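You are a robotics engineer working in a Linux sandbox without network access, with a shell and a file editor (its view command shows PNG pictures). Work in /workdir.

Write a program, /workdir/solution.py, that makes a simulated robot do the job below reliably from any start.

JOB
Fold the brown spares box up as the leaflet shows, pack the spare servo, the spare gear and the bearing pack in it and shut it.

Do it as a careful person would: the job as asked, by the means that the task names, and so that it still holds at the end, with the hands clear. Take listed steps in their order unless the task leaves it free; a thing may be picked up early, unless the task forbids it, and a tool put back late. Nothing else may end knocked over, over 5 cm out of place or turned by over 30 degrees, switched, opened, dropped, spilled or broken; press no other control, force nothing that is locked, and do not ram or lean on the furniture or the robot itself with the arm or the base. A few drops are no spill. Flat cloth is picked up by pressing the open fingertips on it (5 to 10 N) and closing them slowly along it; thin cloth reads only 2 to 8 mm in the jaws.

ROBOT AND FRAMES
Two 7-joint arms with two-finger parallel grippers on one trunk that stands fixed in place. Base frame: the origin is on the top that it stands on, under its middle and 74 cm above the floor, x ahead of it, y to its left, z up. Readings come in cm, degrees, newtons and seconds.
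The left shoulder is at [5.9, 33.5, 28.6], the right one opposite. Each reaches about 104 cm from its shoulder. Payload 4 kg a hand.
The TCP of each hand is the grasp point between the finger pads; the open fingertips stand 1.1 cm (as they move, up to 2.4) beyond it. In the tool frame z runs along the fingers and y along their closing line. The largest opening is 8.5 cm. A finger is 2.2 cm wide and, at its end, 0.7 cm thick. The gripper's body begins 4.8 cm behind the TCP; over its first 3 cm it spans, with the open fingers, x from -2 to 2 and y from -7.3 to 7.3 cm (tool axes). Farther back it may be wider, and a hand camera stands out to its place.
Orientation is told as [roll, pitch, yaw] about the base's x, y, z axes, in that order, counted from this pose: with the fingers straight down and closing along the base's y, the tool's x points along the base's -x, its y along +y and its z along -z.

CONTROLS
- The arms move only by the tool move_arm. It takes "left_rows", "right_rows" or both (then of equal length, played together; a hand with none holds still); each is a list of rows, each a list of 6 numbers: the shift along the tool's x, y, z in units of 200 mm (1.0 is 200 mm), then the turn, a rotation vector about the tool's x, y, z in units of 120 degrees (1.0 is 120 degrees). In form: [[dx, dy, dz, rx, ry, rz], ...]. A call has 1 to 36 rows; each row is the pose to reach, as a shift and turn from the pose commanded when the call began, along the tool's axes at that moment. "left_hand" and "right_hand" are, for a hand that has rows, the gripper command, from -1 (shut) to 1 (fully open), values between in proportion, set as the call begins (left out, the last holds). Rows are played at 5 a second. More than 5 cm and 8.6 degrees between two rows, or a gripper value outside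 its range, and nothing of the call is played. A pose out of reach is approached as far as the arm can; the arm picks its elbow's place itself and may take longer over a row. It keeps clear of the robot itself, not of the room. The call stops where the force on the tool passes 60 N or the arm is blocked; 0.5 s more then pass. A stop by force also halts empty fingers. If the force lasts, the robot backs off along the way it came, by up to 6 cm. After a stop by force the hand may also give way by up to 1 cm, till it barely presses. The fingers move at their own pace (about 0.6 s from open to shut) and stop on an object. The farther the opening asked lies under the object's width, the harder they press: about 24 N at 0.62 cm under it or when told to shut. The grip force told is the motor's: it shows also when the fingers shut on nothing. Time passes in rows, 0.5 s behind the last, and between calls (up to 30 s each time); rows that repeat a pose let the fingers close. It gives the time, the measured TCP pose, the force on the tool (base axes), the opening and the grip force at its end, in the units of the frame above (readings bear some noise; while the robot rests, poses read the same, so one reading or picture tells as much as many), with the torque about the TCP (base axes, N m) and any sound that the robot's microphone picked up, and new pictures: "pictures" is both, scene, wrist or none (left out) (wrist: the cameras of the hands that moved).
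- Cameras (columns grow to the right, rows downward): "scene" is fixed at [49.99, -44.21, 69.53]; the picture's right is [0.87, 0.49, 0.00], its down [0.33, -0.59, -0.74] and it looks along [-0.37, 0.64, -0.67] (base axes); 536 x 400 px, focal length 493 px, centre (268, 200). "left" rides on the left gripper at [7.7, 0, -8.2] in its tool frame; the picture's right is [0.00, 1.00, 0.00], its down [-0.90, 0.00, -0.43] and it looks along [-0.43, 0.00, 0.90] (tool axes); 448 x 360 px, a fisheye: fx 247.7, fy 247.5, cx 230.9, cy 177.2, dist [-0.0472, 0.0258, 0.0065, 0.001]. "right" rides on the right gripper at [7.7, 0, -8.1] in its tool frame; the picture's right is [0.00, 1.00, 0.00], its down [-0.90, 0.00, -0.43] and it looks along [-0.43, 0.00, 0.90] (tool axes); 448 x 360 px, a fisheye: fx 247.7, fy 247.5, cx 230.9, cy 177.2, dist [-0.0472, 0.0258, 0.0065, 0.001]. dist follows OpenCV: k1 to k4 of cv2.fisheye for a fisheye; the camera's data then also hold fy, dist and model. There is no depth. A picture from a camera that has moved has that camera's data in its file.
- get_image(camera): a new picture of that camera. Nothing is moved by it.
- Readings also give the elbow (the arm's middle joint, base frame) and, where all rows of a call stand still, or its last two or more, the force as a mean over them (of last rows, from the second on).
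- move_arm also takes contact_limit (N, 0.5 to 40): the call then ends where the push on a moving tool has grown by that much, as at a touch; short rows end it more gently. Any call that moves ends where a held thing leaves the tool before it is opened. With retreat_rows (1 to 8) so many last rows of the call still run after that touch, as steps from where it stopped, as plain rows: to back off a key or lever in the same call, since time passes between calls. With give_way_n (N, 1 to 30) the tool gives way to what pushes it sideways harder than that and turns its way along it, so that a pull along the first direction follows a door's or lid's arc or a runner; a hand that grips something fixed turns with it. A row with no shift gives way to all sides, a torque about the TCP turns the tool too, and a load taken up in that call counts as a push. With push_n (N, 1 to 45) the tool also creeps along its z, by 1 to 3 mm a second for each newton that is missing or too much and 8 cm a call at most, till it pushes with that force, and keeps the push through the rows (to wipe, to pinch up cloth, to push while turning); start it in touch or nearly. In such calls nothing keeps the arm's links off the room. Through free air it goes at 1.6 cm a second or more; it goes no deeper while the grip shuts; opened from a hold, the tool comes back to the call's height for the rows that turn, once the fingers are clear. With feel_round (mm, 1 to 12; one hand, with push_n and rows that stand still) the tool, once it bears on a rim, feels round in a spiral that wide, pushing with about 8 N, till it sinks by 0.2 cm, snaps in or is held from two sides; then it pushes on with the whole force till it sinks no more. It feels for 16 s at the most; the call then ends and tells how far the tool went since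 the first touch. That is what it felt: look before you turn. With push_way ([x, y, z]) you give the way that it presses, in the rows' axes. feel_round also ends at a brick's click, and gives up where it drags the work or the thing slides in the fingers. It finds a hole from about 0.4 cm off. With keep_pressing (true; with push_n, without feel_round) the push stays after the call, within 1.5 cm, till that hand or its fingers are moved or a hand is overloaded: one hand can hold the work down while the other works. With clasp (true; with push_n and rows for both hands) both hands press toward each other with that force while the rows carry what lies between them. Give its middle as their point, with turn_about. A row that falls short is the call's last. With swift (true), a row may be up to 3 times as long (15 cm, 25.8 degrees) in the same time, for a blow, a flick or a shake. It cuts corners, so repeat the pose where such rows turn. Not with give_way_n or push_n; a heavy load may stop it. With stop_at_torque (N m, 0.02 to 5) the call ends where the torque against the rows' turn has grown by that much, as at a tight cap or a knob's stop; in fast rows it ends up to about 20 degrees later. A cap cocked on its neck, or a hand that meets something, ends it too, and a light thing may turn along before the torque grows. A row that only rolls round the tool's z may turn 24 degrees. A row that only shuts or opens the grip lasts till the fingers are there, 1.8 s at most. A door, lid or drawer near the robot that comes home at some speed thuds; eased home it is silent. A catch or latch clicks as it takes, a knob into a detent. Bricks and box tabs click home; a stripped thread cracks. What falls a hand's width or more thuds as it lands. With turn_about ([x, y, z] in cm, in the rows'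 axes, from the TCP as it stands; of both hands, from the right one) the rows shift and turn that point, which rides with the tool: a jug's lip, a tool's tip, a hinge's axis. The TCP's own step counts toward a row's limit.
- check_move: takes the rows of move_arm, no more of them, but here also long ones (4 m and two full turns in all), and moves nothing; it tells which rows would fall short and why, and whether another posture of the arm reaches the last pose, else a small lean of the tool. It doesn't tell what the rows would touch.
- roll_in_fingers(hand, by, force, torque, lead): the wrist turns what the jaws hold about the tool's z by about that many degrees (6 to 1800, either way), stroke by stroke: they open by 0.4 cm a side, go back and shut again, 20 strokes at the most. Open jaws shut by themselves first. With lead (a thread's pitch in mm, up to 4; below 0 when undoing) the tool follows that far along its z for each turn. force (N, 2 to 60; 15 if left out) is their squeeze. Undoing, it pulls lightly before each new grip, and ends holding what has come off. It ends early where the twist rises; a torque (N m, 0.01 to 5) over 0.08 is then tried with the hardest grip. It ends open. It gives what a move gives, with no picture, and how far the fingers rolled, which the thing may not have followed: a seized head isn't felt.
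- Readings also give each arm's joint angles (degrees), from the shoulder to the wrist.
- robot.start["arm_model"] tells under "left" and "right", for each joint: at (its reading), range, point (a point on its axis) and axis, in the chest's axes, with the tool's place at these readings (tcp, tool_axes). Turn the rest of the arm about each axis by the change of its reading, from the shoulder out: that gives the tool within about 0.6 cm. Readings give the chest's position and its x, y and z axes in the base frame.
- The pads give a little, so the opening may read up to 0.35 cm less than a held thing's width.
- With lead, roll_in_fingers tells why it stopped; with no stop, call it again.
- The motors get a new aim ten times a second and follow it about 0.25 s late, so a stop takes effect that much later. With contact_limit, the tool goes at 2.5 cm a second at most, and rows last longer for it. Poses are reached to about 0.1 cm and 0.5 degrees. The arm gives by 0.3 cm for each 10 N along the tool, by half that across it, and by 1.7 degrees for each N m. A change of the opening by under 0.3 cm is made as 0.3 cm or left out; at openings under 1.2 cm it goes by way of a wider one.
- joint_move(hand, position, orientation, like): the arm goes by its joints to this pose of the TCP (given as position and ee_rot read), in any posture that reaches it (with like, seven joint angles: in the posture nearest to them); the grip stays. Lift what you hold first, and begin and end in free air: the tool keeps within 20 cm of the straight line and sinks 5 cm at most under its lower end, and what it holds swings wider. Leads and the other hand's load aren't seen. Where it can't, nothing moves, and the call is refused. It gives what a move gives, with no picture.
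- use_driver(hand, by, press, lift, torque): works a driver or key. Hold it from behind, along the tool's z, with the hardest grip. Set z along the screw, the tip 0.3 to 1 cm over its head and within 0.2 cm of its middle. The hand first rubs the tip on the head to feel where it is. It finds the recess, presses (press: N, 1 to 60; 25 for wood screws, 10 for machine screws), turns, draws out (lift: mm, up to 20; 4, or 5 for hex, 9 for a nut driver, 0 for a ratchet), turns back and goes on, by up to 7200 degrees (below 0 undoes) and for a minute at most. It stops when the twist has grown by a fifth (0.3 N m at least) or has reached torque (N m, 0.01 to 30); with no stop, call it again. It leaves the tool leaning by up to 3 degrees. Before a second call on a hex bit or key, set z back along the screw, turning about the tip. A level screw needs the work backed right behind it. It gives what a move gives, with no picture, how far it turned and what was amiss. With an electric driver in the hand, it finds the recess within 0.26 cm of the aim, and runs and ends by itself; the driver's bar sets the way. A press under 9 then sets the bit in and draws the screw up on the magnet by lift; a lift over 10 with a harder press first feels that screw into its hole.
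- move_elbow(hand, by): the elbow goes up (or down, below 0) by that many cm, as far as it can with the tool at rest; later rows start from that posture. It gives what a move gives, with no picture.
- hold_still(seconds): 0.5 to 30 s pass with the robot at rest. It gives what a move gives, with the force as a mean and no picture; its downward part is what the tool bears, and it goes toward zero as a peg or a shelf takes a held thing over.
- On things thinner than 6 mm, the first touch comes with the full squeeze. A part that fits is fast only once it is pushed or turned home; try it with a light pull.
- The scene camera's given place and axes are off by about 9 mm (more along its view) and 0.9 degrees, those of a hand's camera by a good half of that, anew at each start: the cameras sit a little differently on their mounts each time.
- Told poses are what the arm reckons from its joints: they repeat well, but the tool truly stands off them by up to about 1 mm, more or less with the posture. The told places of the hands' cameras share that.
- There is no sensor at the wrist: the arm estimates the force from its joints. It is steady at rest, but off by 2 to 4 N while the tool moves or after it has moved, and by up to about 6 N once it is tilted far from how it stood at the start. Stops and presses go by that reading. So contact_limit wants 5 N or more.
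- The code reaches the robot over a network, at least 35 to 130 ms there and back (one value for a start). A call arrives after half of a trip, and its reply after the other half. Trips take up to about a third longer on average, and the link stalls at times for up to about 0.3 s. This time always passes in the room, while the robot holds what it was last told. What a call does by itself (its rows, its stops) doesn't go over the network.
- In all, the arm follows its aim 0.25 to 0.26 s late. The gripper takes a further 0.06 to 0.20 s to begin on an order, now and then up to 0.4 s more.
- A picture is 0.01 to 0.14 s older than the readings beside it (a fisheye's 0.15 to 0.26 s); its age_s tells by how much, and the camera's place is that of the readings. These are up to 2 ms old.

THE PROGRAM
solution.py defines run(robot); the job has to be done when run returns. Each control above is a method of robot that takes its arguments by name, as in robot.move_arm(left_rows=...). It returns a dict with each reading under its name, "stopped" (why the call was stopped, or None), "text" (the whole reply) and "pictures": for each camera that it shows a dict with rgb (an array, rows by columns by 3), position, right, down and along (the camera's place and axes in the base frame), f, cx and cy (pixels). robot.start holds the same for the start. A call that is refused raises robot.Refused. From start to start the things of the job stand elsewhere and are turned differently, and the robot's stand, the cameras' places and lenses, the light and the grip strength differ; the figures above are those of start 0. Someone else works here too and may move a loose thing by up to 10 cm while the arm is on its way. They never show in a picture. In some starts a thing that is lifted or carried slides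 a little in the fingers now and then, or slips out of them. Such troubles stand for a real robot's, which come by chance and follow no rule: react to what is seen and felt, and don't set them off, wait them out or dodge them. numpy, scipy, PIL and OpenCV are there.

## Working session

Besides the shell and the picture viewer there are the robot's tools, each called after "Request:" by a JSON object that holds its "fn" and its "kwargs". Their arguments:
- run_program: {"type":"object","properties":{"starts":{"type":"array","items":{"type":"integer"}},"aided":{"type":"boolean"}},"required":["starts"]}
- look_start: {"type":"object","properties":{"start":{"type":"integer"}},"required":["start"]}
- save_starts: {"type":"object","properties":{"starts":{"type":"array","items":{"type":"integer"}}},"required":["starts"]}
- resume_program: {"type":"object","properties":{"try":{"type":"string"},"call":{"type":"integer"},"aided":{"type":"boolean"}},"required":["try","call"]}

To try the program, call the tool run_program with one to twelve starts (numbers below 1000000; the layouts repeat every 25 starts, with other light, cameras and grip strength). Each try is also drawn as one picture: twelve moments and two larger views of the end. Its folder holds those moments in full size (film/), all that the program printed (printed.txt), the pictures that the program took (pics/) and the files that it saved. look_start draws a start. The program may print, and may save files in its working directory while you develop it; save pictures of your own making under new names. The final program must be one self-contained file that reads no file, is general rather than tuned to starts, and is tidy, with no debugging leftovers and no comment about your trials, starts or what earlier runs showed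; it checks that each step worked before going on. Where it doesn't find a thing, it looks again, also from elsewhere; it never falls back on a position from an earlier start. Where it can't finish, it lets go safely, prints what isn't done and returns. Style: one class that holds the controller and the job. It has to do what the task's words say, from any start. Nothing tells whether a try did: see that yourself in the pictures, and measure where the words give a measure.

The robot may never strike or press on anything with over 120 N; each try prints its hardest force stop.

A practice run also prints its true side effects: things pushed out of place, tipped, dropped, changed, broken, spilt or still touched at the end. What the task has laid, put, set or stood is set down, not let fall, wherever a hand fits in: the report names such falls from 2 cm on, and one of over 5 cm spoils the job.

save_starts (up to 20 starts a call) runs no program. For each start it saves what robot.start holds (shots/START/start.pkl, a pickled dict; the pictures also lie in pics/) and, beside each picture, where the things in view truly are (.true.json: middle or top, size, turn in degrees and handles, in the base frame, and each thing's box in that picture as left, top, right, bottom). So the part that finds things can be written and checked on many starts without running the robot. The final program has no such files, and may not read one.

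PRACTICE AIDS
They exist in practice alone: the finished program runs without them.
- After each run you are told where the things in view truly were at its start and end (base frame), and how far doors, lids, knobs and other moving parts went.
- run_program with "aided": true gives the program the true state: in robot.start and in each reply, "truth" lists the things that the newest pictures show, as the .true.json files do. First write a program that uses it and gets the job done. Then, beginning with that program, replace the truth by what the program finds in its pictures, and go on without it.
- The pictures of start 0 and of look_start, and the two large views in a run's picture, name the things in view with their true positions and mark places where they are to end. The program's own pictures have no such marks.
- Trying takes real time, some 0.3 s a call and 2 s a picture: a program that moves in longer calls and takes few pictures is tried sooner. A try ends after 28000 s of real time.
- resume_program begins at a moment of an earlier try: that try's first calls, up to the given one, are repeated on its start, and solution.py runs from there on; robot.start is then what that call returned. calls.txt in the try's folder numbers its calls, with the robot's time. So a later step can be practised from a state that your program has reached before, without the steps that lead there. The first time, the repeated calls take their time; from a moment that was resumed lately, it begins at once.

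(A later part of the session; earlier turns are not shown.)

Request:
{"fn": "resume_program", "kwargs": {"try": "runs/014_start22", "call": 66, "aided": true}}

```text
start 22: the program ran to its end; ended at 248 s after 60 calls; force stops 0; side effects: none; picture: runs/015_start22/film.png
truly, at the start (base frame, cm): brown spares box middle [25.5, -21.3, 0.2], turned 12.0 degrees; spare servo middle [25.2, -60.3, 1.0], turned 97.0 degrees; brown spares box inside top [25.4, -21.1, 0.3], turned 12.0 degrees; spare gear middle [26.5, -52.2, 1.0], turned 30.0 degrees; bearing pack middle [26.1, 18.0, 1.1], turned -119.0 degrees; brown spares box inner wall middle [28.7, -36.5, 0.2], turned to 0.0 degrees (shut 90.0, open 0.0); brown spares box right front ear middle [39.4, -28.8, 0.2], turned to -0.0 degrees (shut 90.0, open 0.0); brown spares box wall top middle [28.1, -33.8, 0.2], turned to -0.0 degrees (shut 90.0, open 0.0); brown spares box front wall middle [27.5, -31.1, 0.2], turned to -0.0 degrees (shut 90.0, open 0.0); brown spares box right back ear middle [35.2, -9.0, 0.2], turned to 0.0 degrees (shut 90.0, open 0.0); brown spares box right lid wing middle [32.1, 0.5, 0.2], turned to 0.0 degrees (shut 90.0, open 0.0); brown spares box right side middle [37.3, -18.8, 0.2], turned to 0.0 degrees (shut 90.0, open 0.0); brown spares box left front ear middle [15.8, -33.8, 0.2], turned to -0.0 degrees (shut 90.0, open 0.0); brown spares box back wall middle [23.4, -11.4, 0.2], turned to -0.0 degrees (shut 90.0, open 0.0); brown spares box lid middle [21.4, -2.1, 0.2], turned to 0.0 degrees (shut 90.0, open 0.0)
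truly, at the end (base frame, cm): brown spares box middle [20.7, -8.7, 0.2], turned 11.0 degrees; spare servo middle [25.2, -60.3, 1.0], turned 97.0 degrees; brown spares box inside top [20.6, -8.5, 0.3], turned 11.0 degrees; spare gear middle [26.5, -52.2, 1.0], turned 30.0 degrees; bearing pack middle [25.2, 27.9, 1.1], turned -83.0 degrees; brown spares box right side middle [30.6, -6.8, 2.5], turned to 80.0 degrees (shut 90.0, open 0.0); brown spares box back wall middle [18.8, 1.3, 0.2], turned to -0.0 degrees (shut 90.0, open 0.0); brown spares box left back ear middle [8.9, -0.7, 2.5], turned to -0.1 degrees (shut 90.0, open 0.0); brown spares box lid middle [17.0, 10.6, 0.2], turned to -0.0 degrees (shut 90.0, open 0.0); brown spares box right front ear middle [32.5, -16.9, 2.5], turned to -1.2 degrees (shut 90.0, open 0.0); brown spares box right back ear middle [28.6, 3.0, 2.5], turned to 1.5 degrees (shut 90.0, open 0.0); brown spares box left lid wing middle [6.2, 8.9, 0.2], turned to 0.3 degrees (shut 90.0, open 0.0); brown spares box front wall middle [22.5, -18.6, 0.2], turned to 0.0 degrees (shut 90.0, open 0.0); brown spares box left side middle [10.7, -10.5, 2.5], turned to 78.4 degrees (shut 90.0, open 0.0); brown spares box right lid wing middle [27.8, 13.0, 0.2], turned to 0.2 degrees (shut 90.0, open 0.0); brown spares box lid flap middle [15.4, 19.6, 0.2], turned to 0.0 degrees (shut 90.0, open 0.0)
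truly, parts that move: brown spares box inner wall turns from 90 (shut) to 0 (open) degrees: 0 at the start, 0 to 0 on the way, -0 at the end; brown spares box right front ear turns from 90 (shut) to 0 (open) degrees: -0 at the start, -1.7 to 0.3 on the way, -1.2 at the end; brown spares box wall top turns from 90 (shut) to 0 (open) degrees: -0 at the start, -0 to -0 on the way, -0 at the end; brown spares box front wall turns from 90 (shut) to 0 (open) degrees: -0 at the start, -0 to 0.1 on the way, 0 at the end; brown spares box right back ear turns from 90 (shut) to 0 (open) degrees: 0 at the start, -1.7 to 1.5 on the way, 1.5 at the end; brown spares box right lid wing turns from 90 (shut) to 0 (open) degrees: 0 at the start, 0 to 0.2 on the way, 0.2 at the end; brown spares box right side turns from 90 (shut) to 0 (open) degrees: 0 at the start, 0 to 135.1 on the way, 80 at the end; brown spares box left front ear turns from 90 (shut) to 0 (open) degrees: -0 at the start, -0 to 0.3 on the way, 0 at the end
5.9, 0.2], 7.0, 0) {'left side': 78.7, 'right back ear': -1.3, 'right front ear': -1.3, 'right side': 80.2}
hold left t 144.1 p [25.28, -2.93, 2.54] cmd [25.28 -2.93  2.54] F [-3.2, 4.4, 24.8] op 0.0 []
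off by 4.03 ['right hand out of reach, approached as far as the arm can: row 2 (row 2: joint 4 at its end (1 is at the shoulder); short by 4.0 cm and 0.0 degrees)']
off by 8.88 ['right hand out of reach, approached as far as the arm can: row 1 (row 1: joint 4 at its end (1 is at the shoulder); short by 2.8 cm and 0.0 degrees)']
off by 8.86 []
140 right t 155.8 p [22.97, -13.07, 12.65] cmd [ 20.05 -11.78   4.38] F [0.2, -1.7, -0.9] op 0.0 []
140 ANG ([25.7, -5.9, 0.1], 7.0, 0) {'left side': 78.7, 'right back ear': -1.3, 'right front ear': -1.3, 'right side': 80.2}
off by 8.9 []
off by 8.89 []
released ANG ([25.7, -6.0, 0.1], 7.0, 0) {'left side': 78.7, 'right back ear': -1.3, 'right front ear': -1.2, 'right side': 80.2}
off by 8.81 []
off by 8.65 []
off by 8.77 []
off by 8.71 []
140 right t 178.1 p [35.48, -11.55, 12.5] cmd [ 32.6  -10.24   4.38] F [0.2, -1.1, -0.5] op 0.0 []
140 ANG ([25.7, -6.0, 0.1], 7.0, 0) {'left side': 78.7, 'right back ear': -1.3, 'right front ear': -1.2, 'right side': 80.2}
off by 8.78 []
off by 8.77 []
released ANG ([25.7, -6.0, 0.1], 7.0, 0) {'left side': 78.7, 'right back ear': -1.2, 'right front ear': -1.2, 'right side': 80.2}
off by 1.03 []
 ANG ([25.7, -6.0, 0.2], 7.0, 0) {'left side': 78.7, 'right back ear': -1.2, 'right front ear': -1.2, 'right side': 80.2}
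off by 8.77 []
off by 8.8 []
off by 8.73 []
hold right t 203.0 p [29.02, -8.83, 5.43] cmd [29.02 -8.83  5.43] F [0.4, -0.9, 0.1] op 0.0 []
off by 1.03 []
140 left t 209.6 p [31.05, 0.86, 4.22] cmd [31.35 -0.12  4.38] F [-5.2, 21.3, 2.8] op 0.0 []
140 ANG ([20.7, -8.7, 0.2], 10.0, 0) {'left side': 78.4, 'right back ear': 1.5, 'right front ear': -1.2, 'right side': 80.0}
released ANG ([20.7, -8.7, 0.2], 11.0, 0) {'left side': 78.4, 'right back ear': 1.5, 'right front ear': -1.2, 'right side': 80.0}
140 left t 231.5 p [18.74, -1.79, 4.37] cmd [18.8  -1.66  4.38] F [-0.7, 0.8, 0.2] op 0.0 []
140 ANG ([20.7, -8.7, 0.2], 11.0, 0) {'left side': 78.4, 'right back ear': 1.5, 'right front ear': -1.2, 'right side': 80.0}
released ANG ([20.7, -8.7, 0.2], 11.0, 0) {'left side': 78.4, 'right back ear': 1.5, 'right front ear': -1.2, 'right side': 80.0}
off by 1.42 []
 ANG ([20.7, -8.7, 0.2], 11.0, 0) {'left side': 78.4, 'right back ear': 1.5, 'right front ear': -1.2, 'right side': 80.0}
```

```bash
cd /workdir; ls; ls my runs; cat my/lib0.py; cat my/e9.py
```

```text
my
pics
runs
shots
solution.py
start0
my:
e1.py
e2.py
e3.py
e4.py
e5.py
e6.py
e7.py
e8.py
e9.py
hands.png
last.sh
lay.py
leafA.png
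leafB.png
lib0.py
o0.png
o1.png
o2.png
orthoall.png
scenes.png
scenes2.png

runs:
002_start1
004_start6
005_start22
006_start22
007_start22
008_start22
009_start22
010_start22
011_start22
012_start22
013_start22
014_start22
015_start22
import numpy as np, cv2, pickle
from scipy.spatial.transform import Rotation as Rot, Slerp
R0 = np.diag([-1.0, 1.0, -1.0])
def unit(v):
    v=np.asarray(v,float); return v/np.linalg.norm(v)
def rpy(a): return Rot.from_euler('xyz', a, degrees=True).as_matrix() @ R0
def to_rpy(R): return Rot.from_matrix(R @ R0.T).as_euler('xyz', degrees=True)
def frame(z, y):
    z=unit(z); y=np.asarray(y,float); y=unit(y-z*(y@z)); return np.column_stack([np.cross(y,z),y,z])
def rays(pic, uv):
    uv=np.asarray(uv,float).reshape(-1,2)
    x=(uv[:,0]-pic['cx'])/pic['f']; y=(uv[:,1]-pic['cy'])/pic.get('fy',pic['f'])
    if pic.get('model')=='fisheye':
        k=pic['dist']; rd=np.hypot(x,y); th=rd.copy()
        for _ in range(8):
            t2=th*th; th=rd/(1+t2*(k[0]+t2*(k[1]+t2*(k[2]+t2*k[3]))))
        s=np.sin(th)/np.maximum(rd,1e-9); d=np.column_stack([x*s,y*s,np.cos(th)])
    else: d=np.column_stack([x,y,np.ones_like(x)]); d/=np.linalg.norm(d,axis=1)[:,None]
    return d@np.array([pic['right'],pic['down'],pic['along']])
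def on_plane(pic, uv, z=0.0):
    d=rays(pic,uv); p=np.asarray(pic['position']); return p+d*((z-p[2])/d[:,2])[:,None]
def project(pic, P):
    P=np.asarray(P,float); c=(P-np.asarray(pic['position']))@np.array([pic['right'],pic['down'],pic['along']]).T
    if pic.get('model')=='fisheye':
        k=pic['dist']; r=np.hypot(c[...,0],c[...,1]); th=np.arctan2(r,c[...,2]); t2=th*th
        s=th*(1+t2*(k[0]+t2*(k[1]+t2*(k[2]+t2*k[3]))))/np.maximum(r,1e-9)
    else: s=1/np.maximum(c[...,2],1e-6)
    return np.stack([pic['cx']+pic['f']*c[...,0]*s, pic['cy']+pic.get('fy',pic['f'])*c[...,1]*s],-1)
CAM_P=np.array([7.7,0,-8.15]); CAM_A=unit([-0.43,0,0.90])
def cam_pose(pos, along, right):
    a=unit(along); r=np.asarray(right,float); r=unit(r-a*(r@a)); d=np.cross(a,r)
    C=np.column_stack([r,d,a]); Ct=np.column_stack([[0,1,0],np.cross(CAM_A,[0,1,0]),CAM_A])
    R=C@Ct.T
    return np.asarray(pos)-R@CAM_P, R
class Base:
    def __init__(s, robot):
        s.r=robot; s.last=robot.start
        s.p={h:np.array(robot.start[h+'_position']) for h in('left','right')}
        s.R={h:rpy(robot.start[h+'_ee_rot']) for h in('left','right')}
    def rows(s,h,poses):
        return [[*(s.R[h].T@(p-s.p[h])/20), *(Rot.from_matrix(s.R[h].T@R).as_rotvec(degrees=True)/120)] for p,R in poses]
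    def line(s,h,p,R=None,step=4.0,rstep=8.0):
        R=s.R[h] if R is None else R; p=np.asarray(p,float)
        rv=Rot.from_matrix(s.R[h].T@R).as_rotvec()
        n=int(max(1,np.ceil(np.linalg.norm(p-s.p[h])/step),np.ceil(np.degrees(np.linalg.norm(rv))/rstep)))
        return [(s.p[h]+(p-s.p[h])*k/n, s.R[h]@Rot.from_rotvec(rv*k/n).as_matrix()) for k in range(1,n+1)]
    def play(s,h,poses,grip=None,**kw):
        for i in range(0,len(poses),36):
            ch=poses[i:i+36]
            a={h+'_rows':s.rows(h,ch)}
            if grip is not None: a[h+'_hand']=grip
            o=s.last=s.r.move_arm(**a,**kw)
            if o['stopped'] and 'left the tool' in o['stopped']:
                s.p[h]=np.array(o[h+'_position']); s.R[h]=rpy(o[h+'_ee_rot'])
                k=int(np.argmin([np.linalg.norm(p-s.p[h]) for p,_ in ch]))
                return s.play(h,s.line(h,*ch[k])+poses[i+k+1:],grip,**kw)
            if o['stopped']:
                (print('stopped',o['stopped'][:150]) if 'as was asked' not in o['stopped'] else 0); s.p[h]=np.array(o[h+'_position']); s.R[h]=rpy(o[h+'_ee_rot']); return o
            s.p[h],s.R[h]=ch[-1]
        e=np.linalg.norm(np.array(o[h+'_position'])-s.p[h])
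        if e>0.5: print('off by',round(e,2),[l for l in o['text'].split('\n') if 'reach' in l])
        return o
    def go(s,h,p,R=None,grip=None,step=4.0,**kw): return s.play(h,s.line(h,p,R,step),grip,**kw)

SIGN={'left':np.array([-1,1,1,1,1,1,1.]),'right':np.array([1,1,-1,1,-1,1,-1.])}
SH={'left':np.array([6,33,28.58]),'right':np.array([6,-33,28.58])}
LO=np.array([-175,-126,-175,2,-175,-117,-175.]); HI=np.array([175,126,175,145,175,117,175.])
def ik(h,p,R,sw=0.0):
    w=np.asarray(p)-R[:,2]*30.95; d=w-SH[h]; L=np.linalg.norm(d); u=d/L
    a,b=42.08,31.43
    c=np.clip((a*a+L*L-b*b)/(2*a*L),-1,1)
    up=unit(np.array([0,0,1.])-u*u[2]); sd=np.cross(u,up)
    n=up*np.cos(np.radians(sw))+sd*np.sin(np.radians(sw))
    e=u*c+n*np.sqrt(1-c*c); f=unit(d-a*e)
    y=unit(np.cross(n,u)); E=np.column_stack([np.cross(y,e),y,e]); F=np.column_stack([np.cross(y,f),y,f])
    def zyz(M,flip):
        A=np.arctan2(M[1,2],M[0,2]); B=np.arccos(np.clip(M[2,2],-1,1)); C=np.arctan2(M[2,1],-M[2,0])
        if flip(A,C): A,B,C=A+np.pi,-B,C+np.pi
        return [A,B,C]
    q=zyz(E,lambda A,C:abs(C)>np.pi/2)+[np.arccos(np.clip(e@f,-1,1))]+zyz(F.T@R@np.diag([-1,-1,1.]),lambda A,C:abs(A)>np.pi/2)
    q=(np.degrees(q)*SIGN[h]+180)%360-180
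    return q
def tiplen(op): return float(np.interp(op,[0,1,2.12,4.23,6.44,8.53],[2.38,2.41,2.40,2.21,1.79,1.07]))
def dirv(az,el=0): return np.array([np.cos(np.radians(az))*np.cos(np.radians(el)),np.sin(np.radians(az))*np.cos(np.radians(el)),np.sin(np.radians(el))])
def tool(cam_az,tilt=0,lean_az=0):
    """fingers down, camera toward cam_az, the body leaning by tilt toward lean_az"""
    R=rpy([0,0,cam_az+180])
    return Rot.from_rotvec(np.radians(tilt)*np.cross([0,0,1],dirv(lean_az))).as_matrix()@R
class Dev(Base):
    def __init__(s,robot):
        Base.__init__(s,robot); s.T={}; s.note(robot.start)
    def note(s,o):
        for t in o.get('truth',[]): s.T[t['name'].replace('brown spares box','').strip() or 'box']=t
    def jm(s,h,p,R,sw=0):
        q=ik(h,p,R,sw)
        o=s.last=s.r.joint_move(hand=h,position=list(map(float,p)),orientation=list(map(float,to_rpy(R))),like=list(map(float,q)))
        print('jm',h,np.round(q),o[h+'_joint angles'],o['stopped'])
        s.p[h]=np.array(p,float); s.R[h]=R
        return o
    def rd(s,h,tag='',o=None):
        o=o or s.last
        print(tag,h,'t',o['t'],'p',o[h+'_position'],'cmd',np.round(s.p[h],2),'F',o[h+'_wrist_force'],'op',o[h+'_opening'],[l for l in o['text'].split('\n') if 'sound' in l or 'hear' in l or 'click' in l])
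    def ang(s,tag='',cams=('scene',)):
        seen={}
        for c in cams:
            o=s.r.get_image(camera=c); s.note(o)
            for t in o.get('truth',[]):
                if 'now' in t: seen[t['name'][17:]]=t['now']
        b=s.T.get('box')
        print(tag,'ANG',b and (b['centre'],b['yaw'],b['tilt']),{k:v for k,v in sorted(seen.items()) if abs(v)>0.6})
    def boxframe(s):
        b=s.T['box']; c=np.array(b['centre'],float); c[2]=0
        ax=[np.array(t['axis'])*(1 if np.array(t['axis'])@dirv(b['yaw'])>0 else -1) for n,t in s.T.items() if n in('front wall','back wall')]
        s.c=c; s.yaw=b['yaw']
        s.B=np.column_stack([dirv(s.yaw),dirv(s.yaw+90),[0,0,1]])
    def W(s,x,y,z): return s.c+s.B@np.array([x,y,z],float)
    def touch(s,h,v,lim=5,step=0.15):
        return s.go(h,s.p[h]+np.asarray(v),step=step,contact_limit=lim)
    def hold(s,h,n=20,way=(0,0,-1),rows=5):
        o=s.last=s.r.move_arm(**{h+'_rows':[[0]*6]*rows},push_n=n,push_way=list(map(float,s.R[h].T@np.array(way,float))),keep_pressing=True)
        s.p[h]=np.array(o[h+'_position']); s.rd(h,'hold'); 
        if o['stopped']: print(o['stopped'])

    def sync(s,h):
        s.p[h]=np.array(s.last[h+'_position']); s.R[h]=rpy(s.last[h+'_ee_rot'])
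    def tipgo(s,h,tip,R=None,grip=None,L=2.38,**kw):
        R=s.R[h] if R is None else R
        return s.go(h,np.asarray(tip)-R[:,2]*L,R,grip,**kw)
    def anchor(s,h,x,y,R,n=35):
        s.tipgo(h,s.W(x,y,9),R,grip=-1); s.tipgo(h,s.W(x,y,1.2),R)
        s.touch(h,[0,0,-1.5]); s.hold(h,n,rows=8)
    def release(s,h,up=9):
        s.go(h,s.p[h]+[0,0,2],step=0.7); s.sync(h); s.go(h,s.p[h]+[0,0,up-2])
    def crease(s,h,H,u,L,R,top,wait,rr=None,show=()):
        w=abs(R[:,0]@u)*1.1+abs(R[:,1]@u)*0.6; Z=np.array([0,0,1.])
        s.tipgo(h,H+u*(L+0.7+w)+Z*8,R,grip=-1); s.tipgo(h,H+u*(L+0.7+w)+Z*0.4,R)
        s.touch(h,[0,0,-1.2]); z0=s.p[h][2]
        s.touch(h,-u*1.4,step=0.1); s.rd(h,'edge')
        p0=s.p[h].copy(); p0[2]=z0
        rr=rr or L-1.0
        def P(th):
            r=np.interp(th,[0,30,75],[L-0.5,L-0.7,rr]); t=np.radians(th)
            off=np.interp(th,[0,45,90],[0,0,0.15])
            return p0+u*(r*np.cos(t)-L+off*np.sin(t))+Z*(r*np.sin(t)-off*np.cos(t)+np.interp(th,[45,90],[0,0.15]))
        s.go(h,P(0)); last=0
        for t1 in list(show)+[top]:
            s.play(h,[(P(t),R) for t in np.linspace(last,t1,int(np.ceil((t1-last)/4))+1)[1:]]); last=t1
            s.rd(h,t1); s.ang(t1,cams=('scene',h))
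        if wait: s.r.hold_still(seconds=wait)
        s.play(h,[(P(t),R) for t in np.linspace(top,45,8)]); s.go(h,s.p[h]+u*1.5); s.go(h,s.p[h]+Z*6)
        s.ang('released',cams=('scene',h))
    def ear(s,h,sx,sy,R,top=140,wait=10,z=2.0,r=4.0):
        Hh=np.array([sx*9.95,sy*7.33,z]); out=np.array([0,sy,0.]); inn=np.array([-sx,0,0.])
        def P(th):
            t=np.radians(th); d=out*np.cos(t)+inn*np.sin(t); n=s.B@(out*np.sin(t)-inn*np.cos(t))
            w=abs(R[:,0]@n)*1.1+abs(R[:,1]@n)*0.6
            return s.W(*(Hh+d*r))+n*(w+0.15)-R[:,2]*2.38
        s.go(h,P(-25)+[0,0,6],R,grip=-1); s.go(h,P(-25))
        s.play(h,[(P(t),R) for t in np.linspace(-20,top,20)]); s.rd(h,top); s.ang(top,cams=('scene',h))
        s.r.hold_still(seconds=wait)
        s.play(h,[(P(t),R) for t in np.linspace(top,45,10)]); s.go(h,s.p[h]+[0,0,6])
        s.ang('released',cams=('scene',h))
def run(robot):
    b=Dev(robot)
    b.ang(cams=('scene',)); b.boxframe()
    b.go('right',b.W(-8,-14,15))
    b.anchor('left',0,2,tool(20,25,b.yaw+90),25)
    b.ear('right',-1,-1,tool(b.yaw))
    b.go('right',b.W(8,-14,15))
    b.ear('right',1,-1,tool(b.yaw))
    b.release('left'); b.ang(); b.boxframe()
    b.go('left',b.W(8,16,15),tool(b.yaw))
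    b.anchor('right',0,-1,tool(0,15,b.yaw-60),25)
    b.ear('left',1,1,tool(b.yaw))
    b.ear('left',-1,1,tool(b.yaw))
    b.release('right'); b.ang(cams=('scene','left','right')); b.boxframe()
```

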